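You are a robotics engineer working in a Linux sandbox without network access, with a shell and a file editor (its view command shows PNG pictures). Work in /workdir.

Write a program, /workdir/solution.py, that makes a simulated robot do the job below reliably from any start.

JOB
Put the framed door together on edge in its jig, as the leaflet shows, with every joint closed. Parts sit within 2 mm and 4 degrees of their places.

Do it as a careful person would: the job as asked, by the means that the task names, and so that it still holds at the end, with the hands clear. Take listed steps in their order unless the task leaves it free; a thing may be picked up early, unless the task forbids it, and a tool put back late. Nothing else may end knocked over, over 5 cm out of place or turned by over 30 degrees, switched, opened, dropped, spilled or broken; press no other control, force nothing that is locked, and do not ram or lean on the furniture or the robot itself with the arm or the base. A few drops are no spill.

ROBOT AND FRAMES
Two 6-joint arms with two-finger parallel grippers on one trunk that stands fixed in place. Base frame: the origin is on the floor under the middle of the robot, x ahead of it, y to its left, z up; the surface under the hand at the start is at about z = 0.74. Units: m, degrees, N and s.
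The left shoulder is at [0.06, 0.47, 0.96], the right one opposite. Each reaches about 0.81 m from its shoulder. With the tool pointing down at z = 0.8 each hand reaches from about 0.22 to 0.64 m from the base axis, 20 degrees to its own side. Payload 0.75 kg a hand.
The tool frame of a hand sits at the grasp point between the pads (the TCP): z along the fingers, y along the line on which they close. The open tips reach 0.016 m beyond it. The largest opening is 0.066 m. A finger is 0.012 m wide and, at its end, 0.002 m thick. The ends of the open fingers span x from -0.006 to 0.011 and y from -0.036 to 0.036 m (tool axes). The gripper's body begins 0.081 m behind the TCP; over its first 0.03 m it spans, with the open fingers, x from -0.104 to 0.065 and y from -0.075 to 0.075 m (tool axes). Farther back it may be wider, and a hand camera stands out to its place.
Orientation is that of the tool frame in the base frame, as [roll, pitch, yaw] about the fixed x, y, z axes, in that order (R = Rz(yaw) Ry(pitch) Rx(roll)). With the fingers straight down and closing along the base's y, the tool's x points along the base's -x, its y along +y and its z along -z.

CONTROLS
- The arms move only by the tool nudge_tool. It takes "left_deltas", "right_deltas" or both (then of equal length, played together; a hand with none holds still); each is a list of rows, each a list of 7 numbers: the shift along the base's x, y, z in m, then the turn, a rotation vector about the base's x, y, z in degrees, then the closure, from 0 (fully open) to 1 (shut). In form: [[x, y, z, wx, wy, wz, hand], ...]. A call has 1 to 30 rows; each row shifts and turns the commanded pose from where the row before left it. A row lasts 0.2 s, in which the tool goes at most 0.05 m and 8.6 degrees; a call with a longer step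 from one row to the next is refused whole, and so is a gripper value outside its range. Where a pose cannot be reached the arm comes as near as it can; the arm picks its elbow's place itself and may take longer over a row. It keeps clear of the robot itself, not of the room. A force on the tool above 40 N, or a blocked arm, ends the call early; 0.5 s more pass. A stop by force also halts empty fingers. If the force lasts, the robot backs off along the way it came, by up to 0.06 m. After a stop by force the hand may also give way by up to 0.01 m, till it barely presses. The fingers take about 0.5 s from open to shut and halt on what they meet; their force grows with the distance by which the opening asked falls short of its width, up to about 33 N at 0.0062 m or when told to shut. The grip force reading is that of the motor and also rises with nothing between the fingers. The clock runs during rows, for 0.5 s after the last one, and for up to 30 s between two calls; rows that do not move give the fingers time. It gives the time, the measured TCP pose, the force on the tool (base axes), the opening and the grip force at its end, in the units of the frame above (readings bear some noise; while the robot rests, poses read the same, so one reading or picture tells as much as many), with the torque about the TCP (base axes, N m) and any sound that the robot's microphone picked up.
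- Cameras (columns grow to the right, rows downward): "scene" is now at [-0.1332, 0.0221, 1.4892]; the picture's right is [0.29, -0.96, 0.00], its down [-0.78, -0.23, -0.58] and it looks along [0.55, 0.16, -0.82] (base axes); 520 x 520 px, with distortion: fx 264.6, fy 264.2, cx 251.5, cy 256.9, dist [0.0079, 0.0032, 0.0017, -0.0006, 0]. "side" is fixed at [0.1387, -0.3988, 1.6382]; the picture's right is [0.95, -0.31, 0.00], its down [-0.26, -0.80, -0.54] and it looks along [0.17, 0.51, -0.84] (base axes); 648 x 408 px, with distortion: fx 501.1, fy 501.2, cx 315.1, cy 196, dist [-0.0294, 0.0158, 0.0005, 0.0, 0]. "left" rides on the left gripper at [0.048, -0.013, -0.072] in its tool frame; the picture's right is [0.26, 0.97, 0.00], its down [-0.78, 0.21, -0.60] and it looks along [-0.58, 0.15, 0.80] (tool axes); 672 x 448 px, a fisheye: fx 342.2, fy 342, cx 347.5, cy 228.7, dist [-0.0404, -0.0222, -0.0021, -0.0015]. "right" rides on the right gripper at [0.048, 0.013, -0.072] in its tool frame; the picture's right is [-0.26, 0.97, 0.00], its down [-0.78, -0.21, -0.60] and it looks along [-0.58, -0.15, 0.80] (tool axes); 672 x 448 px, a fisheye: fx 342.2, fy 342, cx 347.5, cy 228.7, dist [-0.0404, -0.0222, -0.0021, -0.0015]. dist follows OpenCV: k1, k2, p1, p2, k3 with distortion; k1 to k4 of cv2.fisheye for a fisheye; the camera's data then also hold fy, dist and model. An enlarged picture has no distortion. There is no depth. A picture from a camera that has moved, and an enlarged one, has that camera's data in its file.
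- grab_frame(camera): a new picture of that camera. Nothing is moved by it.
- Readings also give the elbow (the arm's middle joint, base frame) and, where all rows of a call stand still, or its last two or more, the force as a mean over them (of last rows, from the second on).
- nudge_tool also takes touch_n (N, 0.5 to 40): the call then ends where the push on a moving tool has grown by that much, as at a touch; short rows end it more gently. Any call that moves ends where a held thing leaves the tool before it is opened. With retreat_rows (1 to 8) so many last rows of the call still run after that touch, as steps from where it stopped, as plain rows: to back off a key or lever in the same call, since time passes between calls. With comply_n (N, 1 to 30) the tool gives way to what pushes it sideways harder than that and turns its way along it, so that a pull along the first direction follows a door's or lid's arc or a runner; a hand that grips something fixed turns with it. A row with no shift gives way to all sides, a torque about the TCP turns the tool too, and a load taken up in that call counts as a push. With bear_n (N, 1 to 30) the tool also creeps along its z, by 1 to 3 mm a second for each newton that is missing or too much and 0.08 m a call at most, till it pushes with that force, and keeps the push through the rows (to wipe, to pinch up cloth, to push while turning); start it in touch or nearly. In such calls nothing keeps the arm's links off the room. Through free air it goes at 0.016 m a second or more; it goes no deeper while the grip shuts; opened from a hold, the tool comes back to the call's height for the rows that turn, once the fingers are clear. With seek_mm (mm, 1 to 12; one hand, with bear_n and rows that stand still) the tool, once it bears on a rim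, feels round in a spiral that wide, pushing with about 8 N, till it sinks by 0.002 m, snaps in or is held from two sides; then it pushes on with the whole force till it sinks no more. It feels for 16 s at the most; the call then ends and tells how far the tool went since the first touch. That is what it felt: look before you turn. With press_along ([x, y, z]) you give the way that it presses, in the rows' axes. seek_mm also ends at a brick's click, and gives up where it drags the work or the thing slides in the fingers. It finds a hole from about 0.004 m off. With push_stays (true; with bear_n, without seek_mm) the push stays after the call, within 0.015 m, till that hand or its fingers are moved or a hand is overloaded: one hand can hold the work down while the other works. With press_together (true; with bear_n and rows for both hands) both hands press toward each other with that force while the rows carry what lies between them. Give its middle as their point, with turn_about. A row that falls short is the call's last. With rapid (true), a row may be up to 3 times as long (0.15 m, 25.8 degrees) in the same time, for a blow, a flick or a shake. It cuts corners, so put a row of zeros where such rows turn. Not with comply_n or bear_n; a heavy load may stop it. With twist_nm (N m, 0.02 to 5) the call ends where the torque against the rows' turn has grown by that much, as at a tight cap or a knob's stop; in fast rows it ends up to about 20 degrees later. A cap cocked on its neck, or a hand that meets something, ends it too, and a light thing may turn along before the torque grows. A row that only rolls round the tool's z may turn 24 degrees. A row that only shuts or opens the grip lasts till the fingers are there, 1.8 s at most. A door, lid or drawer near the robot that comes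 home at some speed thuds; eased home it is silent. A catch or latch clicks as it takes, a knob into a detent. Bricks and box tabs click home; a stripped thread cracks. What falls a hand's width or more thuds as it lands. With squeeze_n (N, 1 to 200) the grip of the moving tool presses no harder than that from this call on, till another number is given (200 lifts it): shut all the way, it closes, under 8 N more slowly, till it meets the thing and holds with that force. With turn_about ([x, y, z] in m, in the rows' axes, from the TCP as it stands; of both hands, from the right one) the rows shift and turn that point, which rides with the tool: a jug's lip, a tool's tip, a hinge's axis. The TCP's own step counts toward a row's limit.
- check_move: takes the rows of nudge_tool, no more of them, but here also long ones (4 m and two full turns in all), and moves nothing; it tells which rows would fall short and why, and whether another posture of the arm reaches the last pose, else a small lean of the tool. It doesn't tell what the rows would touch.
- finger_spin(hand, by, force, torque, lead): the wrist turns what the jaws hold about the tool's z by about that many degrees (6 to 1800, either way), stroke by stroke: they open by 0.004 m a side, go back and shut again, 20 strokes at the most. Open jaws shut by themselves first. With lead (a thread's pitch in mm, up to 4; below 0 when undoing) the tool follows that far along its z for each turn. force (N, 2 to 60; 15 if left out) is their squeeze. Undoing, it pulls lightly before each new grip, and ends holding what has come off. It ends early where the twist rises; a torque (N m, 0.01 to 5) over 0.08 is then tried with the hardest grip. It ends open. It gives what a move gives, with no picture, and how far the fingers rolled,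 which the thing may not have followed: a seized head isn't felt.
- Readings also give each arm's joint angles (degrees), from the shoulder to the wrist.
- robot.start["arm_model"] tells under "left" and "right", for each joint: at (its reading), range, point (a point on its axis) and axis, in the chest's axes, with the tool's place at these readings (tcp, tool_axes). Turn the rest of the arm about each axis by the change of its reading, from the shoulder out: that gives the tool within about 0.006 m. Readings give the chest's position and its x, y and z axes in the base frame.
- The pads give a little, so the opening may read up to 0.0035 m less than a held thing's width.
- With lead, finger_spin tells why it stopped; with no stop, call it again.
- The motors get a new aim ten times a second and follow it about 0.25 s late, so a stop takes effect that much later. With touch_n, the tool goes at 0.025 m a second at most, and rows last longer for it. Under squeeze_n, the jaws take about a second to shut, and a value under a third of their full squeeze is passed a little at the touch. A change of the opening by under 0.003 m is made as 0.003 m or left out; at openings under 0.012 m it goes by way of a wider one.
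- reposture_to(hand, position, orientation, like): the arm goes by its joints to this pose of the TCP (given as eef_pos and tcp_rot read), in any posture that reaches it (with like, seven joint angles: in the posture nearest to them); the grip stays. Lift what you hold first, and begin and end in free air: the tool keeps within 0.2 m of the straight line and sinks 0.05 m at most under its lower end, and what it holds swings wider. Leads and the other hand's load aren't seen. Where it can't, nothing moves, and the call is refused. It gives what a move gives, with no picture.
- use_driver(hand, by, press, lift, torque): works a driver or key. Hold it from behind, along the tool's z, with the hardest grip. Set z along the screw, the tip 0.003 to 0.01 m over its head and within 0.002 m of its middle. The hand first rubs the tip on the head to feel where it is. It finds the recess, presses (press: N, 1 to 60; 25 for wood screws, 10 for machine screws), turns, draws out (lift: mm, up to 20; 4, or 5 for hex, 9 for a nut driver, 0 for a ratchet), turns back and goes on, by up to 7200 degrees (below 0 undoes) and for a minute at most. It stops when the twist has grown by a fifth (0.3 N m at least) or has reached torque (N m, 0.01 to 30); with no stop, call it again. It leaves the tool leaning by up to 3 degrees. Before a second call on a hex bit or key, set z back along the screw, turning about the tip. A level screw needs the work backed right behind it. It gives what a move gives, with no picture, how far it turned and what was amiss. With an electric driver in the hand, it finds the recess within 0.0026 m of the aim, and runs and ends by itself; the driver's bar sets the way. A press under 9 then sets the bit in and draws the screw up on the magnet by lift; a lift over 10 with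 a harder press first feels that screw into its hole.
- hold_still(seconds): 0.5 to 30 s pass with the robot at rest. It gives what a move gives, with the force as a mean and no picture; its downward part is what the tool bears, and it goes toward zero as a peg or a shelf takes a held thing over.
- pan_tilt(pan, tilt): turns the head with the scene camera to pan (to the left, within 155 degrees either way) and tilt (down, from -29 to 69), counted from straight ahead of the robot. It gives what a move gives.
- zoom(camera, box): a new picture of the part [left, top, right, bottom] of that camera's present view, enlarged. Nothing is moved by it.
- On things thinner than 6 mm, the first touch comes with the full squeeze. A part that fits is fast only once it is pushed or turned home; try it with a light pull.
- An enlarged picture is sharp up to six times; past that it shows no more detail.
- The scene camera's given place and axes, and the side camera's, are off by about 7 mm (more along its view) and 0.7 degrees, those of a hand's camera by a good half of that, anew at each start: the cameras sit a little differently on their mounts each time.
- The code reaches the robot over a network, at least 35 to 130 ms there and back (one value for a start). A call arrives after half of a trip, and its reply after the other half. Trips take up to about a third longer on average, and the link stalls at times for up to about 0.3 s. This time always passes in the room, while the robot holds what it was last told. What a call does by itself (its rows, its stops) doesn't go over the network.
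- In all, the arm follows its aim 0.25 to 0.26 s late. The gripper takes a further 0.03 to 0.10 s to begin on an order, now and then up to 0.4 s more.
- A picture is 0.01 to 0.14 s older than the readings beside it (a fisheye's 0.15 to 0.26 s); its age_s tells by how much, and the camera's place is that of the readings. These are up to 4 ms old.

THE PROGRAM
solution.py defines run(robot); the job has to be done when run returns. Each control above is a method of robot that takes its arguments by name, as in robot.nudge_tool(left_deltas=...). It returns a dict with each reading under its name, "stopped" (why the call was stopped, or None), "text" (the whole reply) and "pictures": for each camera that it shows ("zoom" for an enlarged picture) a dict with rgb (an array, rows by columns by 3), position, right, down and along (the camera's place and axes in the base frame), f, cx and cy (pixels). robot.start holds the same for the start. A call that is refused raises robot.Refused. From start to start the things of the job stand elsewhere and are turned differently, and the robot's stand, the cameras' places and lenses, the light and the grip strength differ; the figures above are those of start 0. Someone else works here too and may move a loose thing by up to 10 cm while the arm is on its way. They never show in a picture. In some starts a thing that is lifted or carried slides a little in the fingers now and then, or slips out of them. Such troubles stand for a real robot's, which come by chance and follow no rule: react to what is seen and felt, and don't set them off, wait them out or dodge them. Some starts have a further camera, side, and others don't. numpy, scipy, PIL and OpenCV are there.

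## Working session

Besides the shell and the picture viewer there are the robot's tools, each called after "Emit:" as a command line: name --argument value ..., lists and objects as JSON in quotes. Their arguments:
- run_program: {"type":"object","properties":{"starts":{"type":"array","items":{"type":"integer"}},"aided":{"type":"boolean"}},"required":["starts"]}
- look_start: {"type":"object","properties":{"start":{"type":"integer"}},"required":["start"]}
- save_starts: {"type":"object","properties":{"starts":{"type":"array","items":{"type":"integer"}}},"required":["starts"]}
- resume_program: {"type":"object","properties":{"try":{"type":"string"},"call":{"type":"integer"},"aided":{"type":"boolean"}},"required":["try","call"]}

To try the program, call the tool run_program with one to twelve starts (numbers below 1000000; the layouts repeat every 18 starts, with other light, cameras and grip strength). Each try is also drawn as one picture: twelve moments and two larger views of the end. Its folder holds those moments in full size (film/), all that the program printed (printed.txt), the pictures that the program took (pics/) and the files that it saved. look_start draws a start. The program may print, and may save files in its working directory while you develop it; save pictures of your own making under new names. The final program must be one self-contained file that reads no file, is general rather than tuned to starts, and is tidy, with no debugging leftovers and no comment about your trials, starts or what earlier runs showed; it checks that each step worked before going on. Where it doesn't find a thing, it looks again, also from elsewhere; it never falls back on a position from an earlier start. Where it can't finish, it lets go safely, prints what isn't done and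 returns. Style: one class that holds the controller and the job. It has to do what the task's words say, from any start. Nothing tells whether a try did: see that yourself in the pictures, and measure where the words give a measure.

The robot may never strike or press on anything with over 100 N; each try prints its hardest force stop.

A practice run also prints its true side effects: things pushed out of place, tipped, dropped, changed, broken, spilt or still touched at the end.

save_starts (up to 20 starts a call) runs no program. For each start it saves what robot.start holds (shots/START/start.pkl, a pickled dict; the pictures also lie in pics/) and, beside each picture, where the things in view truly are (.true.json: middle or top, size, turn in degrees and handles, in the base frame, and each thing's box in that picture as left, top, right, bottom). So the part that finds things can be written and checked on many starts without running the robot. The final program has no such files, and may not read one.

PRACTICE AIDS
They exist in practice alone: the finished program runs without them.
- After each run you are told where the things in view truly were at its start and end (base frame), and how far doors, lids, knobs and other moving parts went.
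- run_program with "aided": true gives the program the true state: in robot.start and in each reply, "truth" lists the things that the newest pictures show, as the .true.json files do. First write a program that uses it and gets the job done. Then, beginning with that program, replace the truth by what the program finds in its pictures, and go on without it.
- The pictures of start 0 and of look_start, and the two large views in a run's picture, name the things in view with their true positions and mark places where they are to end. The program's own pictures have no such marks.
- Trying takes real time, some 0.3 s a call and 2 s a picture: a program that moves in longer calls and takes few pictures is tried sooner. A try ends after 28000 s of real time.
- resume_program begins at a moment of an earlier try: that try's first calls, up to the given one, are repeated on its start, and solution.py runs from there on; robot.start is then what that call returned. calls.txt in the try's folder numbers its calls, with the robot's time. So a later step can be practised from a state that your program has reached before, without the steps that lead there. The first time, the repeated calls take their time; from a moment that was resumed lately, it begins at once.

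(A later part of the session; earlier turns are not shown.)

```bash
cd /workdir && cat src/f_search.py src/g_grasps.py
```

```text
# ---------------------------------------------------------------- searching whole pictures

def all_pixels(view, stride):
    return np.stack(np.meshgrid(*[np.arange(0, size, stride) for size in view.size]), -1).astype(float)


def local_contrast(tone, scale):
    return np.clip(cv2.GaussianBlur(tone, (0, 0), 1.2 * scale) - cv2.GaussianBlur(tone, (0, 0), 7 * scale), -0.3, 0.3)


def search_board(view, eye):
    """Likely poses of the board, best first: where the parts and the jig stand out from it as they should."""
    guess = pose(WORK_MIDDLE, turn(-90 * DEG * Z))
    pixels = all_pixels(view, 2)
    rays = pixel_rays(view, eye, pixels.reshape(-1, 2))
    distance, paint, normal = cast(solids([(FORMS[name], guess @ HOMES[name]) for name in FORMS]), eye[:3, 3], rays)
    drawn = expected_tones(np.where(paint, paint, BOARD), np.where(paint[:, None], normal, Z))
    wanted = local_contrast(drawn.reshape(pixels.shape), 0.5).reshape(-1, 2) * (0.6, 1) * (paint[:, None] > 0)
    chances = np.abs(wanted).sum(1)
    picked = np.random.default_rng(0).choice(len(rays), 250, p=chances / chances.sum())
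    points = carry(inverse(guess), eye[:3, 3] + rays[picked] * distance[picked, None])
    field = local_contrast(tones(view.image), 1)
    offsets = np.arange(-0.2, 0.2, 0.008)
    places = WORK_MIDDLE + np.array([(x, 1.4 * y, 0) for x in offsets for y in offsets])
    found = []
    for yaw in range(-130, -49, 2):
        axes = turn(yaw * DEG * Z)
        score = (look_up(field, project(view, eye, places[:, None] + points @ axes.T)[0]) * unit(wanted[picked])).sum((1, 2))
        found.append((score.max(), pose(places[score.argmax()], axes)))
    return [frame for _, frame in sorted(found, key=lambda entry: -entry[0])[:3]]


def drawn(view, pieces, eye):
    """The distance and paint of what should show at each pixel."""
    pixels = all_pixels(view, 3)
    distance, paint, _ = cast(pieces, eye[:3, 3], pixel_rays(view, eye, pixels.reshape(-1, 2)))
    return [cv2.resize(layer.reshape(pixels.shape[:2]).astype(np.float32), view.size, interpolation=cv2.INTER_NEAREST)
            for layer in (distance, paint)]


def blue_field(view, paint):
    """How much each pixel looks like a part (1), being bluer and darker than the board, or like wood (-1)."""
    tone = tones(view.image) @ (-0.3, 1)
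    wood = np.median(tone[paint == BOARD]) if np.any(paint == BOARD) else -2.45
    return np.clip((tone - wood - 0.5) / 0.15, -1, 1)


def stray_blue(view, poses):
    """The blue field, but 0 where something known may hide a part, and on the leaflet with its drawings."""
    paint = drawn(view, seen_in(view, poses, (BACKDROP, poses["board"])), poses[view.camera])[1]
    field = blue_field(view, paint)
    field = np.where((paint == 0) & (field > 0), 0.5 * field, field)
    known = cv2.dilate(np.isin(paint, (BLUE, OTHER)).astype(np.uint8), np.ones((7, 7)))
    return np.pad(np.where(known, 0, field)[1:-1, 1:-1], 1).astype(np.float32)


def bare_share(views, poses, name):
    """The share of the pixels that a part should fill in which wood shows instead."""
    bare = []
    for view in views:
        eye = poses[view.camera]
        distance, paint = drawn(view, seen_in(view, poses), eye)
        own = (paint == BLUE) & (drawn(view, solids([(FORMS[name], poses[name])]), eye)[0] < distance + 0.1 * MM)
        bare += list(blue_field(view, paint)[cv2.erode(own.astype(np.uint8), np.ones((7, 7))) > 0] < 0)
    return np.sum(bare) / (len(bare) + 100)


def corners_of(form):
    return np.array(list(itertools.product((-1, 1), repeat=3))) * form.body


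def search_part(views, poses, name, random):
    """Likely poses of a part, best first: where it covers the most stray blue and the least wood in the views."""
    form, board = FORMS[name], poses["board"]
    points = np.r_[corners_of(form), np.clip(random.normal(size=(70, 3)), -1, 1) * (form.body - MM)]
    faces = np.prod(form.body) / form.body
    fields = [stray_blue(view, poses) for view in views]

    def score(places, turns):
        axes = turns.as_matrix()
        spots = places[:, None] + points @ axes.transpose(0, 2, 1)
        on_board = carry(inverse(board), spots)
        ground = np.where((np.abs(on_board[..., :2]) < FORMS["board"].half[:2]).all(-1), 0, -18 * MM)
        gap = (on_board[..., 2] - ground).min(1)
        total = np.minimum(gap, 0) / 0.02 - np.maximum(gap, 0) / 0.5
        for view, field in zip(views, fields):
            eye = poses[view.camera]
            area = np.abs(np.einsum("ni,nij->nj", unit(places - eye[:3, 3]), axes)) @ faces / faces.max()
            total += area * look_up(field, project(view, eye, spots)[0]).mean(1)
        return total

    seeds = []
    for view, field in zip(views, fields):
        eye = poses[view.camera]
        rays = pixel_rays(view, eye, np.argwhere(field > 0.3)[:, ::-1])
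        rays = random.permutation(rays[rays[:, 2] < -0.1])
        heights = board[2, 3] + random.choice([0.01, 0.025, 0.04, 0.06, 0.1], (len(rays), 1))
        places = eye[:3, 3] + rays * ((heights - eye[2, 3]) / rays[:, 2:])
        seeds.append(places[(np.abs(carry(inverse(board), places)[:, :2]) < (0.45, 0.26)).all(1)][:3000])
    if not sum(map(len, seeds)):
        return []
    places = random.choice(np.concatenate(seeds), 20000)
    sides = 90 * DEG * np.array([0 * X, X, X, Y])[random.integers(4, size=len(places))]
    turns = Rotation.from_rotvec(random.uniform(0, np.pi, (len(places), 1)) * Z) * Rotation.from_rotvec(sides)
    scores = score(places, turns)
    best = np.argsort(-scores)[:250]
    places, turns, scores = places[best], turns[best], scores[best]
    for size in np.geomspace(10 * MM, 0.8 * MM, 90):
        new_places = places + random.normal(size=places.shape) * size * random.random((len(places), 1))
        new_turns = turns * Rotation.from_rotvec(random.normal(size=places.shape) * size * faces.min() / faces
                                                 / np.sort(form.body)[1] * random.random((len(places), 1)))
        new_scores = score(new_places, new_turns)
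        better = new_scores > scores
        places[better], scores[better] = new_places[better], new_scores[better]
        turns = Rotation.from_quat(np.where(better[:, None], new_turns.as_quat(), turns.as_quat()))
    found = []
    for index in np.argsort(-scores)[:150]:
        frame = pose(places[index], turns[int(index)].as_matrix())
        if scores[index] > 0.1 and all(apart(form, frame, other) > 10 * MM for other in found):
            found.append(frame)
    return found[:6]


def apart(form, first, second):
    """How far the corners of a part in one pose are from the nearest ones in another."""
    corners = corners_of(form)
    return np.linalg.norm(carry(first, corners)[:, None] - carry(second, corners), axis=-1).min(1).max()


def laid_flat(form, frame, board):
    """The nearest pose in which a part rests on the board with one face."""
    face = np.abs(frame[2, :3]).argmax()
    up = frame[:3, face] * np.sign(frame[2, face])
    axes = turn(unit(np.cross(up, Z)) * np.arccos(min(up[2], 1))) @ frame[:3, :3]
    return pose((*frame[:2, 3], board[2, 3] + form.half[face]), axes)


def flips(name):
    """The half turns after which a part fills the same room, but has its groove elsewhere."""
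    axes = (X,) if FORMS[name] is STILE else (Z,) if FORMS[name] is RAIL else ()
    return [np.eye(4)] + [pose(axes=turn(np.pi * axis)) for axis in axes]


def twins(name):
    """The half turns after which a part is just as it was."""
    axes = (Z,) if FORMS[name] is STILE else (X,) if FORMS[name] is RAIL else (X, Y, Z)
    return [np.eye(4)] + [pose(axes=turn(np.pi * axis)) for axis in axes]


def nearest_twin(name, frame, other):
    """Of the poses that are all one to a part, the one turned most like another."""
    return max(frame @ twins(name), key=lambda twin: np.trace(twin[:3, :3].T @ other[:3, :3]))


# ---------------------------------------------------------------- grasps and joints

PAD = np.array([2.5, 0, 8]) * MM
WIDEST, FINGERTIP = 0.066, 0.016


def grasps_of(form, least_depth, spare):
    """All ways to pinch a part with the pads at least so deep and the open fingers so much wider than it:
    tool poses in its frame, their widths and openings, and how poorly the pads lie on it."""
    half, frames, widths, flaws = form.body, [], [], []
    for closing in np.flatnonzero(half < 0.028):
        plane = [axis for axis in range(3) if axis != closing]
        spans = [np.linspace(-1, 1, 2 * int(size / (2 * MM + size / 22)) + 1) * (size - 2 * MM) for size in half[plane]]
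        spots = np.zeros((len(spans[0]) * len(spans[1]), 3))
        spots[:, plane] = list(itertools.product(*spans))
        for angle, sign in itertools.product(np.arange(0, 360, 7.5) * DEG, (-1, 1)):
            ahead, across = (np.cos(angle), np.sin(angle)) @ np.eye(3)[plane], sign * np.eye(3)[closing]
            axes = np.c_[np.cross(across, ahead), across, ahead]
            depth = ((half + spots * np.sign(ahead)) / np.maximum(np.abs(ahead), 1e-6))[:, plane].min(1)
            edge = (half - np.abs(spots + 5 * MM * ahead))[:, plane].min(1)
            good = (depth > least_depth) & (depth < 0.042) & (edge > 2 * MM)
            frames += [pose(spot - axes @ PAD, axes) for spot in spots[good]]
            widths += [2 * half[closing]] * good.sum()
            flaws += list(np.maximum(0.02 - depth[good], 0) / 0.008 + np.maximum(0.01 - edge[good], 0) / 0.008)
    return SimpleNamespace(frames=np.array(frames), widths=np.array(widths), flaws=np.array(flaws),
                           openings=np.minimum(np.array(widths) + spare, WIDEST))


def hand_shapes(tool, width):
    return [(finger, tool @ pose(side * width / 2 * Y)) for finger, side in zip(FINGERS, (-1, 1))] + [(PALM, tool)]


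def can_meet(giver, taker):
    """Whether two hands have room to hold a part at once, coming from different sides."""
    first, second = giver.grasp, taker.grasp
    if np.linalg.norm(carry(first, PAD) - carry(second, PAD)) < 0.03 or abs(first[:3, 2] @ second[:3, 2] + 0.15) > 0.65:
        return False
    return clearance(hand_shapes(second, taker.opening), solids(hand_shapes(first, giver.opening))) > 0.012


def backed_off(tool, distance):
    """The tool drawn back along its fingers and upward."""
    return shifted(tool, distance * unit(0.6 * Z - tool[:3, 2]))


# How a part goes into the frame, one end first, in the frame's axes (x along the jig's slot, z up).
# stage: its step in the leaflet; on: what its place is measured from; height: of its middle over that thing's;
# lead: the corner that enters first, from the part's middle; depth: how far that sinks in all;
# inset: how far short of its place along x it enters; tilt: at that time.
Joint = namedtuple("Joint", "stage on height lead depth inset tilt")
RAIL_JOINT = Joint(3, "lower stile", 73 * MM, (18.5 * MM, -60 * MM), 12 * MM, 9 * MM, 8 * DEG)
JOINTS = {"lower stile": Joint(2, "jig", 22.5 * MM, (148 * MM, -25 * MM), 20 * MM, 9 * MM, 4 * DEG),
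          "first rail": RAIL_JOINT, "second rail": RAIL_JOINT,
          "panel": Joint(4, "lower stile", 72 * MM, (110.5 * MM, -60 * MM), 109 * MM, 5 * MM, 8 * DEG),
          "upper stile": Joint(5, "lower stile", 146 * MM, (141.5 * MM, -25 * MM), 12 * MM, -6 * MM, 7 * DEG)}
RAIL_PLACE = 123 * MM
# How a hand brings a part to rest at a seat, from a pose above it; into the frame, with which end first and which way round.
Way = namedtuple("Way", "hand seat above cost end twin", defaults=[None, None])


def seat_of(name, base, end):
    """A part's pose in the finished door; for a rail, at that end (1 or -1 along the base's x)."""
    if FORMS[name] is RAIL:
        return base @ pose((end * RAIL_PLACE, 0, JOINTS[name].height), turn(np.pi * (end > 0) * Z))
    return base @ pose(JOINTS[name].height * Z, turn(np.pi * (name == "upper stile") * X))


def against(name):
    """The inset at which a part bears lightly on the stop at its leading end."""
    return -np.sign(JOINTS[name].inset) * 2.5 * MM


def on_way_in(name, base, seat, end, height, inset, tilt):
    """The part's pose with its leading corner at a height over its last place, set back and tilted."""
    along, up = JOINTS[name].lead
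    corner = seat[:3, 3] + base[:3, :3] @ (end * along, 0, up)
    return shifted(swung(seat, corner, end * tilt * base[:3, 1]), base[:3, :3] @ (-end * inset, 0, height))
```

```bash
cd /workdir && sed -n 1,330p src/m_class.py
```

```text
# ---------------------------------------------------------------- the controller and the job

class Trouble(Exception):
    """A step didn't work; the job looks again and takes it up anew."""


class DoorBuilder:
    """Fits models of the things to the pictures, learns the arms' errors from them and builds the door."""

    def __init__(self, robot):
        self.robot, self.reply = robot, robot.start
        self.lenses = robot.start["pictures"]
        self.poses, self.lost, self.set_in = {}, {}, set()
        self.head, self.groove_evidence, self.ready = None, Counter(), False
        self.stand = (STAND, pose(robot.start["chest position"]))
        self.random = np.random.default_rng(0)
        self.arms = {hand: self.new_arm(hand) for hand in HANDS}

    def new_arm(self, hand):
        """An arm with its errors still to be learnt: of six joint readings, its base and its camera's mount."""
        chain = arm_chain(self.reply, hand)
        joints = read_joints(chain, self.reply, hand)
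        doubt = np.r_[np.array([2, 2, 2, 4, 3, 4]) * DEG, np.array([9, 9, 4]) * MM, np.array([1, 1, 2.5]) * MM, [0.4 * DEG] * 3]
        return SimpleNamespace(
            chain=chain, joints=joints, aim=joints, wanted=joints, way=np.zeros(6), width=WIDEST, opening=WIDEST, closure=0.0,
            sag=np.zeros(6), slack=SLACK,
            mount=inverse(forward(chain, joints).tool) @ camera_pose(self.lenses[hand]), side=np.sign(chain.points[1, 1]),
            errors=np.zeros(15), doubt=np.diag(doubt ** 2), learnt_at=np.zeros(6), load=None, grip=None, first_grip=None)

    # ------------------------------------------------------------ where the arms truly are

    def posture(self, hand, joints=None):
        arm = self.arms[hand]
        result = forward(arm.chain, (arm.joints if joints is None else joints) + arm.errors[:6])
        result.tool, result.points = shifted(result.tool, arm.errors[6:9]), result.points + arm.errors[6:9]
        return result

    def tool(self, hand):
        return self.posture(hand).tool

    def mount(self, hand):
        return moved(self.arms[hand].mount, self.arms[hand].errors[9:])

    def joints_for(self, hand, tool, spare=0):
        """The readings at which the tool truly has a pose; None unless all joints have that angle to spare."""
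        arm = self.arms[hand]
        joints = backward(arm.chain, shifted(tool, -arm.errors[6:9]))
        if joints is None:
            return None
        joints = joints - arm.errors[:6]
        return joints if self.is_within_range(hand, joints, spare) else None

    def is_within_range(self, hand, joints, spare=0):
        """Whether the joints have an angle to spare, with the elbow and the wrist a little bent."""
        low, high = self.arms[hand].chain.limits
        least = np.maximum(low, np.array([-180, -180, 10, -180, 5, -180]) * DEG)
        return np.min([joints - least, high - joints]) > spare + DEG

    def holder(self, name):
        return next((hand for hand, arm in self.arms.items() if arm.load == name), None)

    def bodies(self, hand, joints=None, width=None):
        """The arm's fingers, palm and links as (shape, pose) pairs."""
        arm = self.posture(hand, joints)
        placed = hand_shapes(arm.tool, self.arms[hand].width if width is None else width)
        for start, end in ((2, 4), (1, 2)):
            along = unit(arm.points[end] - arm.points[start])
            placed.append((LINK, pose(arm.points[start], np.c_[along, arm.axes[1], np.cross(along, arm.axes[1])])))
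        return placed

    def camera_model(self, hand):
        """The pose that the hand's camera should have, how it moves with the arm's errors, and its spread."""
        arm = self.posture(hand)
        eye = arm.tool @ self.mount(hand)
        slopes = np.c_[np.c_[np.cross(arm.axes, eye[:3, 3] - arm.points), arm.axes].T, np.eye(6, 3),
                       np.kron(np.eye(2), arm.tool[:3, :3])]
        noise = np.diag(np.repeat([1.0 * MM, 0.2 * DEG], 3) ** 2)
        return eye, slopes, slopes @ self.arms[hand].doubt @ slopes.T + noise

    def learn_arm(self, hand, fit):
        """Takes the fitted pose of the hand's camera into the arm's errors (a Kalman step), once in a posture."""
        arm = self.arms[hand]
        if agreement(fit, hand) < 0.5 or np.abs(arm.joints - arm.learnt_at).max() < 0.15 * DEG:
            return
        before, arm.learnt_at = arm.errors, arm.joints
        for _ in range(3):
            eye, slopes, expected = self.camera_model(hand)
            gain = arm.doubt @ slopes.T @ np.linalg.inv(expected + fit.spread[hand])
            arm.errors = before + gain @ (step_between(eye, self.poses[hand]) + slopes @ (arm.errors - before))
        drift = np.r_[[0.04 * DEG] * 6, [0.3 * MM] * 3, np.zeros(6)]
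        arm.doubt = arm.doubt - gain @ slopes @ arm.doubt + np.diag(drift ** 2)

    # ------------------------------------------------------------ moving

    def take_reply(self, reply):
        self.reply = reply
        for hand, arm in self.arms.items():
            arm.joints, arm.width = read_joints(arm.chain, reply, hand), reply[hand + "_width"]
            if arm.load:
                self.poses[arm.load] = self.tool(hand) @ arm.grip
            if arm.load and arm.width < 2.5 * MM:
                self.lost[arm.load], arm.load = laid_flat(FORMS[arm.load], self.poses.pop(arm.load), self.poses["board"]), None

    def lag(self, hand, joints, way=0):
        """How far from their aims the joints come to rest: weight bends them, and friction leaves them behind."""
        arm = self.arms[hand]
        load = 8 * WOOD_DENSITY * np.prod(FORMS[arm.load].body) if arm.load else 0
        moments = weight_moments(forward(arm.chain, joints), load)
        return arm.sag + SOFTNESS * moments - way * (arm.slack + GEAR_LOSS * np.abs(moments))

    def play(self, hand, path, rest=2, free=True):
        """Leads the arm through joint angles, one row each. It allows for the joints' lag,
        and learns about that from where moves through free air end."""
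        arm, load = self.arms[hand], self.arms[hand].load
        states = [(arm.aim, arm.wanted, arm.way)]
        for joints in path:
            way = np.clip(states[-1][2] + (joints - states[-1][1]) / (0.15 * DEG), -1, 1)
            states.append((joints - self.lag(hand, joints, way), joints, way))
        states += states[-1:] * rest
        for first in range(0, len(states) - 1, 30):
            frames = [forward(arm.chain, aim).tool for aim, _, _ in states[first:first + 31]]
            steps = [step_between(start, end) / np.repeat([1, DEG], 3) for start, end in zip(frames, frames[1:])]
            rows = [[*step.tolist(), arm.closure] for step in steps]
            self.take_reply(self.robot.nudge_tool(**{hand + "_deltas": rows}))
            arm.aim, arm.wanted, arm.way = states[first + len(rows)]
            if self.reply["stopped"]:
                arm.aim, arm.wanted, arm.way = arm.joints - self.lag(hand, arm.joints), arm.joints, np.zeros(6)
            if arm.load != load:
                raise Trouble(f"the {load} slipped out of the fingers")
            if self.reply["stopped"]:
                raise Trouble(f"the {hand} arm {self.reply['stopped']}")
        if free and path:
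            miss = np.clip(arm.joints - arm.wanted, -1.5 * DEG, 1.5 * DEG)
            arm.sag = np.clip(arm.sag + 0.3 * miss, -DEG, DEG)
            arm.slack = np.clip(arm.slack - 0.05 * miss * arm.way, 0, 1.5 * DEG)

    def spaced(self, hand, corners, pace):
        """Joint angles from the present aim through the corners, at most pace (m) a row, easing in and out."""
        arm = self.arms[hand]
        corners = np.array([arm.wanted, *corners])
        fine = np.concatenate([np.linspace(a, b, 4, endpoint=False) for a, b in zip(corners, corners[1:])] + [corners[-1:]])
        frames = [forward(arm.chain, joints).tool for joints in fine]
        steps = np.array([step_between(start, end) for start, end in zip(frames, frames[1:])])
        sizes = [np.linalg.norm(steps[:, :3], axis=1), 0.3 * np.linalg.norm(steps[:, 3:], axis=1),
                 0.2 * np.abs(np.diff(fine, axis=0)).max(1)]
        way = np.r_[0, np.cumsum(np.max(sizes, axis=0) + 1e-9)]
        count = int(way[-1] / pace) + 1
        rates = np.minimum(np.minimum(np.arange(count + 2) + 1, count + 2 - np.arange(count + 2)), 3) if count > 3 else np.ones(count)
        marks = np.cumsum(rates) / np.sum(rates) * way[-1]
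        return list(np.array([np.interp(marks, way, column) for column in fine.T]).T)

    def glide(self, hand, *tools, pace=0.012, free=True):
        """Moves the tool in straight lines through poses near by."""
        arm = self.arms[hand]
        start, corners = self.posture(hand, arm.wanted).tool, []
        for tool in tools:
            step = step_between(start, tool)
            count = int(max(np.linalg.norm(step[:3]) / 0.015, np.linalg.norm(step[3:]) / (5 * DEG))) + 1
            corners += [self.joints_for(hand, moved(start, step * (index + 1) / count)) for index in range(count)]
            start = tool
        if any(joints is None for joints in corners):
            raise Trouble(f"the {hand} hand can't reach along its way")
        self.play(hand, self.spaced(hand, corners, pace), free=free)

    def settle(self, hand, tool, tolerance=1.5 * MM):
        """Aims anew, in free air, till the tool rests at a pose."""
        for _ in range(4):
            miss = step_between(self.tool(hand), tool)
            if np.linalg.norm(miss[:3]) < tolerance and np.linalg.norm(miss[3:]) < DEG:
                return
            self.glide(hand, tool)
        if np.linalg.norm(step_between(self.tool(hand), tool)[:3]) > 8 * MM:
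            self.arms[hand].sag = np.zeros(6)
            raise Trouble(f"the {hand} hand is held up on its way")

    def things(self, *skip):
        """The things as (shape, pose) pairs; lost ones where they were last thought to be."""
        return [(FORMS[name], frame) for name, frame in {**self.lost, **self.poses}.items() if name in FORMS and name not in skip]

    def obstacles(self, hand, *skip):
        """All that the hand may run into: the things, the table, the leaflet's side of it and the other arm."""
        other, board = self.bodies(other_hand(hand)) if hand else [], self.poses["board"]
        return solids(self.things(*skip) + other + [(TABLE, board), (BACKDROP, board), self.stand])

    def room(self, hand, joints, pieces, width=None):
        """The least distance of the arm and its load from the obstacles."""
        arm = self.arms[hand]
        placed = self.bodies(hand, joints, width)[:4]
        if arm.load:
            placed.append((FORMS[arm.load], self.posture(hand, joints).tool @ arm.grip))
        return clearance(placed, pieces)

    def least_room(self, hand, goal, pieces, margin):
        """The room that a way to the goal has to keep, as a function of the joints: less near ends that are tight."""
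        tight = [(end, self.room(hand, end, pieces) - 2 * MM) for end in (self.arms[hand].wanted, goal)]
        return lambda joints: min(margin, *[least + 0.02 * np.abs(joints - end).max() for end, least in tight])

    def find_way(self, hand, goal, bow, limit):
        """The cost and joint angles of a free way to the goal: the direct one, bowed aside, and raised or lowered by
        a search. A load is kept low and away from the table's edge. None if all cost over the limit."""
        arm, pieces = self.arms[hand], self.obstacles(hand, self.arms[hand].load)
        start, last = arm.wanted, int(np.abs(goal - arm.wanted).max() / (2.5 * DEG)) + 2
        line = [shifted(self.posture(hand, start + share * (goal - start)).tool, bow * np.sin(np.pi * share))
                for share in np.linspace(0, 1, last + 1)]
        queue, done, least_room = [(0, 0, 0, 0, ())], {}, self.least_room(hand, goal, pieces, 0.01)
        while queue and queue[0][0] < limit:
            _, cost, index, level, way = heapq.heappop(queue)
            if (index, level) in done:
                continue
            tool = shifted(line[index], level * 0.01 * Z)
            joints = done[index, level] = self.joints_for(hand, tool) if way else start
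            if joints is None or way and np.abs(joints - done[way[-1]]).max() > 15 * DEG:
                continue
            room = self.room(hand, joints, pieces)
            if room < least_room(joints):
                continue
            way += ((index, level),)
            if (index, level) == (last, 0):
                return cost, np.array([done[node] for node in way])
            price = 1 + (max(0.022 - room, 0) / 0.002) ** 2
            if arm.load:
                corners = carry(inverse(self.poses["board"]) @ tool @ arm.grip, corners_of(FORMS[arm.load]))
                price += max(corners[:, 2].min(), 0) / 0.015 + max(-0.09 - corners[:, 1].mean(), 0) / 0.004
            for ahead, up in ((1, 0), (1, 1), (1, -1), (0, 1), (0, -1)):
                total = cost + np.hypot(ahead, up) * price
                if index + ahead <= last and abs(level + up) < 30:
                    heapq.heappush(queue, (total + last - index - ahead, total, index + ahead, level + up, way))
        return None

    def detour(self, hand, goal):
        """Joint angles of a free way through two postures picked by chance, ever farther from its ends."""
        start, pieces = self.arms[hand].wanted, self.obstacles(hand, self.arms[hand].load)
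        least_room = self.least_room(hand, goal, pieces, 0.02)
        for size in np.linspace(3, 30, 6000) * DEG:
            corners = [start, start + size * self.random.normal(size=6), goal + size * self.random.normal(size=6), goal]
            way = np.concatenate([[start]] + [np.linspace(a, b, int(np.abs(b - a).max() / (1.5 * DEG)) + 2)[1:]
                                              for a, b in zip(corners, corners[1:])])
            if all(self.is_within_range(hand, joints) for joints in corners[1:3]) and all(
                    self.room(hand, joints, pieces) > least_room(joints) for joints in way[1:]):
                return way
        raise Trouble(f"no free way for the {hand} arm")

    def travel(self, hand, tool):
        """Takes the tool to a pose by a way that keeps clear of everything."""
        arm, goal = self.arms[hand], self.joints_for(hand, tool)
        if goal is None:
            raise Trouble(f"the {hand} hand can't reach where it should go")
        if np.abs(goal - arm.wanted).max() < DEG:
            return
        cost, way = np.inf, None
        for bow in [0 * X] + [size * side for size in (0.04, 0.09) for side in (X, -X, Y, -Y)]:
            cost, way = self.find_way(hand, goal, bow, 0.85 * cost) or (cost, way)
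        if way is None:
            way = self.detour(hand, goal)
            self.note("  detour", len(way))  # DEV
        for _ in range(2):
            way[1:-1] = (way[:-2] + 2 * way[1:-1] + way[2:]) / 4
        self.play(hand, self.spaced(hand, way[1:], 0.02 if arm.load else 0.032))

    def parking(self, hand):
        """A pose out of the way from which the hand's camera sees the door from the side."""
        place = np.array([0.3, 0.5 * self.arms[hand].side, 1.06])
        jig = self.poses["jig"][:3, 3] if "jig" in self.poses else WORK_MIDDLE
        axes = turn(-45 * DEG * Y) @ DOWN
        return pose(place, turn(angle_about(Z, axes @ self.arms[hand].mount[:3, 2], jig - place) * Z) @ axes)

    def reposture(self, hand):
        """Parks an empty arm by its joints, after which its aim is known exactly."""
        arm, tool = self.arms[hand], self.parking(hand)
        aim = backward(arm.chain, tool)
        like = np.zeros(7)
        like[arm.chain.used] = aim / DEG
        angles = Rotation.from_matrix(tool[:3, :3]).as_euler("xyz", degrees=True)
        self.take_reply(self.robot.reposture_to(hand=hand, position=tool[:3, 3].tolist(), orientation=angles.tolist(),
                                                like=like.tolist()))
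        arm.aim, arm.wanted, arm.way = aim, aim + self.lag(hand, aim), np.zeros(6)

    def open_fingers(self, hand, opening):
        self.arms[hand].opening, self.arms[hand].closure = opening, float(1 - opening / WIDEST)
        self.play(hand, [], rest=4)

    def shut_fingers(self, hand):
        self.arms[hand].closure = 1.0
        self.play(hand, [], rest=4)

    # ------------------------------------------------------------ looking

    def snap(self, camera, focus=None, radius=0.1):
        """An enlarged picture of a ball of space, or the widest one that the camera gives."""
        lens = self.lenses[camera]
        size = np.array(lens["rgb"].shape[1::-1])
        middle, half = np.array([lens["cx"], lens["cy"]]), size.min() / 2
        if focus is not None:
            local = carry(inverse(self.poses[camera]), [focus])
            middle = lens_pixels(lens, local)[0]
            half = np.clip(lens["f"] * radius / np.linalg.norm(local), size.max() / 14, half)
        corner = np.clip(middle - half, 0, size - 2 * half).astype(int)
        reply = self.robot.zoom(camera=camera, box=[*corner.tolist(), *(corner + int(2 * half)).tolist()])
        return make_view(camera, reply["pictures"]["zoom"], self.bodies("left") + self.bodies("right") + [self.stand])

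    def known(self):
        return [name for name in FORMS if name in self.poses]

    def base(self, name):
        """The upright frame of what carries a part, with x the way of the jig's."""
        carrier = self.poses[JOINTS[name].on]
        along = unit(carrier[:3, 0] * (1, 1, 0)) * np.sign(carrier[:3, 0] @ self.poses["jig"][:3, 0])
        return pose(carrier[:3, 3], np.c_[along, np.cross(Z, along), Z])

    def end_of(self, name):
        """The end of the jig (1 or -1 along its x) to which a part is nearer."""
        return 1 if carry(inverse(self.poses["jig"]), self.poses[name][:3, 3])[0] > 0 else -1

    def seat(self, name):
        """The pose in the finished door that is nearest to a part's present one."""
        return nearest_twin(name, seat_of(name, self.base(name), self.end_of(name)), self.poses[name])

    def off_centre(self, name):
        """How far a part is from its place along the jig. The ends of the slot and of the lower stile's groove
        bound that for what stands in them."""
        stile, part = carry(inverse(self.poses["jig"]), [self.poses[thing][:3, 3] for thing in ("lower stile", name)])[:, 0]
        off, end = part - stile, self.end_of(name)
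        if name in RAILS:
            off = end * min(end * off - RAIL_PLACE, 0.5 * MM)
        return off + np.clip(stile, -0.6 * MM, 0.6 * MM)

    def is_covered(self, name):
        """Whether a part is in the door with a later one on it, which hides it and keeps it in place."""
```

```bash
cd /workdir && sed -n 331,620p src/m_class.py
```

```text
        return name in self.set_in and any(JOINTS[other].stage > JOINTS[name].stage for other in self.set_in)

    def is_seated(self, name):
        """Whether all corners of a part are at their places in the door."""
        if name not in self.poses or self.holder(name) or JOINTS[name].on not in {"jig", *self.set_in}:
            return False
        corners = corners_of(FORMS[name])
        misses = (carry(self.poses[name], corners) - carry(self.seat(name), corners)) @ self.base(name)[:3, :3]
        if np.abs(misses).max() < 0.03:  # DEV
            self.note("  misfit", name, misses.mean(0) * 1e3, np.abs(misses).max(0) * 1e3, "off", round(self.off_centre(name) * 1e3, 2))  # DEV
        return np.all(np.abs(misses).max(0) < (3.5 * MM, 7 * MM, 3 * MM)) and abs(self.off_centre(name)) < 2 * MM

    def expectation(self, name):
        """Where a thing should be, and how freely it may have moved. A part in the door may lean about its foot,
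        but once the panel is in, the rails and the upper stile lean with that."""
        hand, frame, along_jig = self.holder(name), self.poses[name], np.kron(np.eye(2), self.poses["jig"][:3, :3])
        if hand:
            tool = self.tool(hand)
            axes = levered(frame[:3, 3] - carry(tool, PAD)) @ np.kron(np.eye(2), tool[:3, :3])
            spread = axes @ within(2, 0.4, 2, 0.5, 2.5, 0.5) @ axes.T
            return Belief(inverse(self.mount(hand)) @ self.arms[hand].grip, spread, hand)
        if name == "board":
            return Belief(frame, within(0.2, 0.2, 0.01, 0.002, 0.002, 0.03))
        if name == "jig":
            return Belief(frame, within(0.5, 0.5, 0.1, 0.05, 0.05, 0.2))
        if name in self.set_in and "panel" in self.set_in and name not in ("lower stile", "panel"):
            spread = along_jig @ within(1.5, 0.3, 0.6, 0.3, 0.6, 0.5) @ along_jig.T
            return Belief(inverse(self.seat("panel")) @ self.seat(name), spread, "panel")
        if name in self.set_in:
            axes = levered(FORMS[name].half[2] * Z) @ along_jig
            return Belief(self.seat(name), axes @ within(1.5, 0.7, 0.6, 2, 0.5, 0.5) @ axes.T)
        flat = laid_flat(FORMS[name], frame, self.poses["board"])
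        if apart(FORMS[name], frame, flat) < 2.5 * MM:
            return Belief(flat, within(1.5, 1.5, 0.3, 0.3, 0.3, 0.7))
        return Belief(frame, LOOSE)

    def find_camera(self, views, camera, mean, spread):
        """Finds a camera's pose from the things that stand still, with more tries the less it is known. Gives the fit."""
        still = [name for name in self.known() if not self.holder(name)]
        own = [view for view in views if view.camera == camera]
        step = np.minimum(np.sqrt(np.diag(spread)), np.repeat([7 * MM, 1.5 * DEG], 3))
        vague = np.sqrt(np.diag(spread))[3:].max() > 1.5 * DEG
        found = []
        for attempt in range(16 if vague else 3):
            poses = {**self.poses, camera: moved(mean, self.scatter(spread) * min(attempt, 1))}
            rough_fit(own, poses, still, camera, np.diag(step ** 2) if vague else 2 * spread, 36 if vague else 24)
            fit = fine_fit(own, poses, still, {camera: Belief(mean, 4 * spread)}, 10)
            miss = step_between(mean, poses[camera])
            found.append((merit(fit, camera) - miss @ np.linalg.solve(spread, miss), fit, poses[camera]))
            if agreement(fit, camera) > 0.7:
                break
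        _, fit, self.poses[camera] = max(found, key=lambda entry: entry[0])
        return fit

    def scatter(self, spread):
        return self.random.multivariate_normal(np.zeros(6), spread)

    def fit_all(self, views, beliefs):
        fine_fit(views, self.poses, self.known(), beliefs)
        return fine_fit(views, self.poses, self.known(), beliefs)

    def refit(self, views, name, frame, spread, tries):
        """The best of some fits of a part from guesses scattered ever wider about a pose."""
        fits = []
        for attempt in range(tries):
            guess = moved(frame, self.scatter((10 + attempt / 2) * spread))
            fits.append(fit_one(views, self.poses, name, guess, 4 * spread))
            if fits[-1].agreement > 0.85 and fits[-1].count > 100:
                break
        return max(fits, key=lambda fit: fit.merit)

    def hand_views(self, focus, radius):
        """Views of a ball of space from the hands, enlarged if it is far, in which the camera's pose can be told.
        Gives them, and where the arms' readings put the cameras."""
        views, beliefs = [], {}
        for hand in HANDS:
            self.poses[hand], _, spread = self.camera_model(hand)
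            beliefs[hand] = Belief(self.poses[hand], spread)
            near = np.linalg.norm(focus - self.poses[hand][:3, 3]) < 0.3
            view = self.snap(hand, None if near else focus, radius)
            if agreement(self.find_camera([view], hand, self.poses[hand], spread), hand) > 0.55 or near:
                views.append(view)
            else:
                self.poses[hand] = beliefs[hand].mean
        return views, beliefs

    def look_at(self, name):
        """Looks at a part from the head and the hands, brings all poses up to date and makes sure that
        the part, and the rails in the door, are as they were thought to be."""
        middle, holder = self.poses[name][:3, 3], self.holder(name)
        views, beliefs = self.hand_views(middle, 0.2)
        views.append(self.snap("scene", middle, max(np.linalg.norm(FORMS[name].half), 0.09) + 0.03))
        beliefs["scene"] = Belief(self.head, within(0.2, 0.2, 0.2, 0.02, 0.02, 0.02))
        beliefs.update({thing: self.expectation(thing) for thing in self.known()})
        self.poses.update({part: self.poses[prior.parent] @ prior.mean for part, prior in beliefs.items() if prior.parent})
        for part in self.known()[2:]:
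            if part == name or part in self.set_in and not beliefs[part].parent:
                riders = [rider for rider, prior in beliefs.items() if prior.parent == part]
                rough_fit(views, self.poses, [part, *riders], part, beliefs[part].spread + within(1, 1, 1, 0.2, 0.2, 0.2))
        fit = self.fit_all(views, beliefs)
        if agreement(fit, name) < 0.65 and fit.counts[name] > 30:
            fit = self.second_fit(views, beliefs, name, fit)
        for hand in HANDS:
            self.learn_arm(hand, fit)
        for rail in self.set_in.intersection(RAILS):
            if agreement(fit, rail) < 0.25 and fit.counts[rail] > 50:
                self.set_in.remove(rail)
                raise Trouble(f"the {rail} isn't where it should be")
        if agreement(fit, name) < 0.4:
            raise Trouble(f"the {name} isn't where it should be")
        flipped = self.correct_groove(views, name)
        if holder:
            self.hold(holder, name)
        if flipped:
            raise Trouble(f"the {name} has its groove on the other side")

    def second_fit(self, views, beliefs, name, first):
        """Fits all things anew with a part that has shifted or turned, and keeps the better of the two fits."""
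        holder, poses = self.holder(name), dict(self.poses)
        spread = beliefs[name].spread if holder else LOOSE
        tries = 160 if holder and agreement(first, name) < 0.5 else 24
        frame = self.poses[name] = self.refit(views, name, poses[name], spread, tries).frame
        belief = Belief(inverse(self.poses[holder]) @ frame if holder else frame, spread, holder)
        second = self.fit_all(views, {**beliefs, name: belief})
        self.note("  rescue", round(agreement(first, name), 2), round(merit(first, name)), round(agreement(second, name), 2), round(merit(second, name)), step_between(poses[name], self.poses[name]) * U)  # DEV
        if merit(second, name) > max(merit(first, name), 0) + 40 and agreement(second, name) > 0.5:
            return second
        self.poses = poses
        return first

    def correct_groove(self, views, name):
        """Weighs, with all earlier looks, on which side a loose part has its groove. Tells if it was thought wrongly."""
        if name in self.set_in or len(flips(name)) == 1:
            return False
        fits = [fine_fit(views, {**self.poses, name: frame}, [name], {name: Belief(frame, within(*[0.2] * 6))})
                for frame in self.poses[name] @ flips(name)]
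        self.groove_evidence[name] += support(fits[0], (name, "groove")) - support(fits[1], (name, "groove"))
        self.note("      groove", round(support(fits[0], (name, "groove")) - support(fits[1], (name, "groove"))))  # DEV
        if self.groove_evidence[name] > -20:
            return False
        self.poses[name] = self.poses[name] @ flips(name)[1]
        self.groove_evidence[name] *= -1
        return True

    def hand_view(self, hand, tool):
        """Takes the tool to a pose, looks from there and learns from where its camera proves to be."""
        self.travel(hand, tool)
        self.poses[hand], _, spread = self.camera_model(hand)
        view = self.snap(hand)
        if agreement(self.find_camera([view], hand, self.poses[hand], spread), hand) > 0.5:
            self.learn_arm(hand, self.fit_all([view], {hand: Belief(self.poses[hand], 4 * spread)}))
        return self.fixed(view)

    def fixed(self, view):
        """A view from a hand, made to keep its camera's pose when the hand moves on."""
        hand, view.camera = view.camera, (view.camera, len(self.poses))
        self.poses[view.camera] = self.poses[hand]
        return view

    def any_posture(self, spot, attempt):
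        """A hand for a spot and axes for its tool, picked by chance; at first the nearer hand, pointing about down."""
        lean = self.random.normal(size=3) * (1, 1, 0) * min(0.1 + attempt / 300, 0.5)
        hand = HANDS[int(spot[1] + self.random.normal() * attempt * MM < 0)]
        return hand, turn(lean) @ turn(self.random.uniform(-np.pi, np.pi) * Z) @ DOWN

    def look_over(self, spot):
        """A view of a spot from an empty hand above it, from a side picked by chance; none if no hand gets there."""
        for attempt in range(2000):
            hand, axes = self.any_posture(spot, attempt)
            eye = pose(axes=axes) @ self.mount(hand)
            tool = pose(spot - (0.26 + attempt * 0.1 * MM) * eye[:3, 2] - eye[:3, 3], axes)
            joints = None if self.arms[hand].load or tool[2, 3] < WORK_MIDDLE[2] + 0.15 else self.joints_for(hand, tool, 10 * DEG)
            if joints is not None and self.room(hand, joints, self.obstacles(hand)) > 0.04:
                view = self.hand_view(hand, tool)
                self.travel(hand, self.parking(hand))
                return [view]
        return []

    def board_views(self):
        return [self.snap("scene", carry(self.poses["board"], (along, 0, 0.04)), 0.2) for along in (-0.24, 0, 0.24)]

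    def side_views(self, radius):
        """Views of the door from the hands as they stand, once their errors are known."""
        if not self.ready:
            return []
        return [self.fixed(view) for view in self.hand_views(self.poses["jig"][:3, 3] + 0.06 * Z, radius)[0]]

    def find_board(self):
        """Finds the board, and from it the true pose of the head's camera."""
        for pan, tilt in ((0, 50), (20, 45), (-20, 45)):
            self.take_reply(self.robot.pan_tilt(pan=pan, tilt=tilt))
            self.poses["scene"] = given = camera_pose(self.robot.grab_frame(camera="scene")["pictures"]["scene"])
            for board in search_board(self.snap("scene", WORK_MIDDLE, 0.62), given):
                self.poses.update({name: board @ HOMES[name] for name in FORMS}, scene=given)
                fit = self.find_camera(self.board_views(), "scene", given, within(9, 9, 7, 0.7, 0.7, 1.4))
                if agreement(fit, "scene") > 0.55:
                    step = step_between(self.poses["scene"], given) * (1, 1, 0, 0, 0, 1)
                    back = moved(self.poses["scene"], step) @ inverse(self.poses["scene"])
                    self.poses.update({name: back @ self.poses[name] for name in (*FORMS, "scene")})
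                    self.head, self.lost = self.poses["scene"], {}
                    return
        self.poses = {}
        raise Trouble("the board with the jig isn't to be seen")

    def likeliest_pose(self, name, wide, views, guesses):
        """Searches wide views for a lost part and fits the finds, and other guesses, to close ones. Of about equal fits
        it takes one that lies flat on the board and is turned as the part last was; none inside another thing."""
        form, found = FORMS[name], []
        for frame, flip in itertools.product(search_part(wide, self.poses, name, self.random) + guesses, flips(name)):
            free = fit_one(views, self.poses, name, frame @ flip, within(5, 5, 4, 4, 4, 3))
            flat = fit_one(views, self.poses, name, laid_flat(form, frame @ flip, self.poses["board"]), within(5, 5, 0.3, 0.3, 0.3, 3))
            for fit in (free, flat):
                change = step_between(nearest_twin(name, self.lost[name], fit.frame), fit.frame)
                fit.flat = fit is flat
                fit.merit += 0.12 * abs(fit.merit) * fit.flat - 4 * np.linalg.norm(change[3:])
            found += [free, flat]
        core, others = SimpleNamespace(outline=0.6 * corners_of(form)), solids([(FORMS[other], self.poses[other]) for other in self.known()])
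        return max((fit for fit in found if clearance([(core, fit.frame)], others) > 0), key=lambda fit: fit.merit, default=None)

    def search_for(self, name, views):
        """Searches for a lost part: from where the cameras are, and from the hands near by if that leaves doubt."""
        wide, close = [self.snap("scene", self.poses["board"][:3, 3], 0.5), *self.side_views(0.5)], []
        guesses, ends = [self.lost[name]], (-1, 1) if name in RAILS else (1,)
        if JOINTS[name].on in self.poses:
            guesses += [seat_of(name, self.base(name), end) for end in ends]
        for looks in range(5 if self.ready else 1):
            best = self.likeliest_pose(name, wide + close, views + close, guesses)
            self.note("search", name, looks, best and (round(best.agreement, 2), round(best.merit), best.count, best.flat, best.frame[:3, 3] * 1e3, best.frame[2, :3]))  # DEV
            if best and best.agreement > (0.7, 0.7, 0.6, 0.5, 0.5)[looks] and (best.flat or looks > 1):
                self.poses[name], self.groove_evidence[name] = best.frame, 0
                self.correct_groove(views + close, name)
                del self.lost[name]
                return
            if best and best.agreement > 0.3:
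                guesses, spot = guesses + [best.frame], best.frame[:3, 3]
            else:
                spot = carry(self.poses["board"], self.random.uniform(-1, 1, 3) * FORMS["board"].half * 0.7)
            if self.ready:
                close += self.look_over(spot)

    def check_on(self, name, views):
        """Follows a part that no hand holds to where it is now, or notes it as lost."""
        found = fit_one(views, self.poses, name, self.poses[name], self.expectation(name).spread)
        if found.agreement < 0.6 and found.count > 30 and not self.is_covered(name):
            other = self.refit(views, name, self.poses[name], LOOSE, 24)
            self.note("  refit", name, round(found.agreement, 2), round(found.merit), round(other.agreement, 2), round(other.merit), step_between(found.frame, other.frame) * U)  # DEV
            found = other if other.merit > max(found.merit, 0) + 25 else found
        self.note("  survey", name, round(found.agreement, 2), found.count, "bare", round(bare_share(views, {**self.poses, name: found.frame}, name), 2))  # DEV
        hidden = name in self.set_in or found.count <= 30 and any(arm.load for arm in self.arms.values())
        if found.agreement > 0.55 and found.count > 15 and bare_share(views, {**self.poses, name: found.frame}, name) < 0.3:
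            self.poses[name] = found.frame
        elif bare_share(views, self.poses, name) > 0.3 or not hidden:
            self.lost[name] = self.poses.pop(name)
            self.set_in = {part for part in self.set_in if JOINTS[part].stage <= JOINTS[name].stage} - {name}

    def survey(self):
        """Checks where the parts are, searches for those that have moved, and notes which ones sit in the door."""
        views = self.board_views() + self.side_views(0.25)
        for name in self.known()[2:]:
            if not self.holder(name):
                self.check_on(name, views)
        for name in sorted(self.lost, key=lambda name: -np.prod(np.sort(FORMS[name].half)[1:])):
            self.search_for(name, views)
        self.set_in = set(filter(self.is_covered, PARTS))
        for name in PARTS:
            if self.is_seated(name):
                self.set_in.add(name)

    def learn_hand(self, hand):
        """Shows the board to the hand's camera from several postures."""
        side, jig = self.arms[hand].side, self.poses["jig"][:3, 3]
        shoulder = self.arms[hand].chain.points[1]
        middle = shoulder + unit((jig - shoulder) * (1, 1, 0)) * 0.42
        for height, yaw, lean in ((1.04, -20, 5), (1.0, -90, 20), (0.98, 30, 30), (0.97, -70, 0)):
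            axes = turn(lean * DEG * unit(np.cross(jig - shoulder, Z))) @ turn(side * yaw * DEG * Z) @ DOWN
            if self.joints_for(hand, pose((*middle[:2], height), axes)) is not None:
                self.hand_view(hand, pose((*middle[:2], height), axes))
        self.travel(hand, self.parking(hand))

    def get_ready(self):
        for hand in HANDS:
            self.reposture(hand)
        self.find_board()
        self.survey()
        for hand in HANDS:
            self.learn_hand(hand)
        self.ready = True
```

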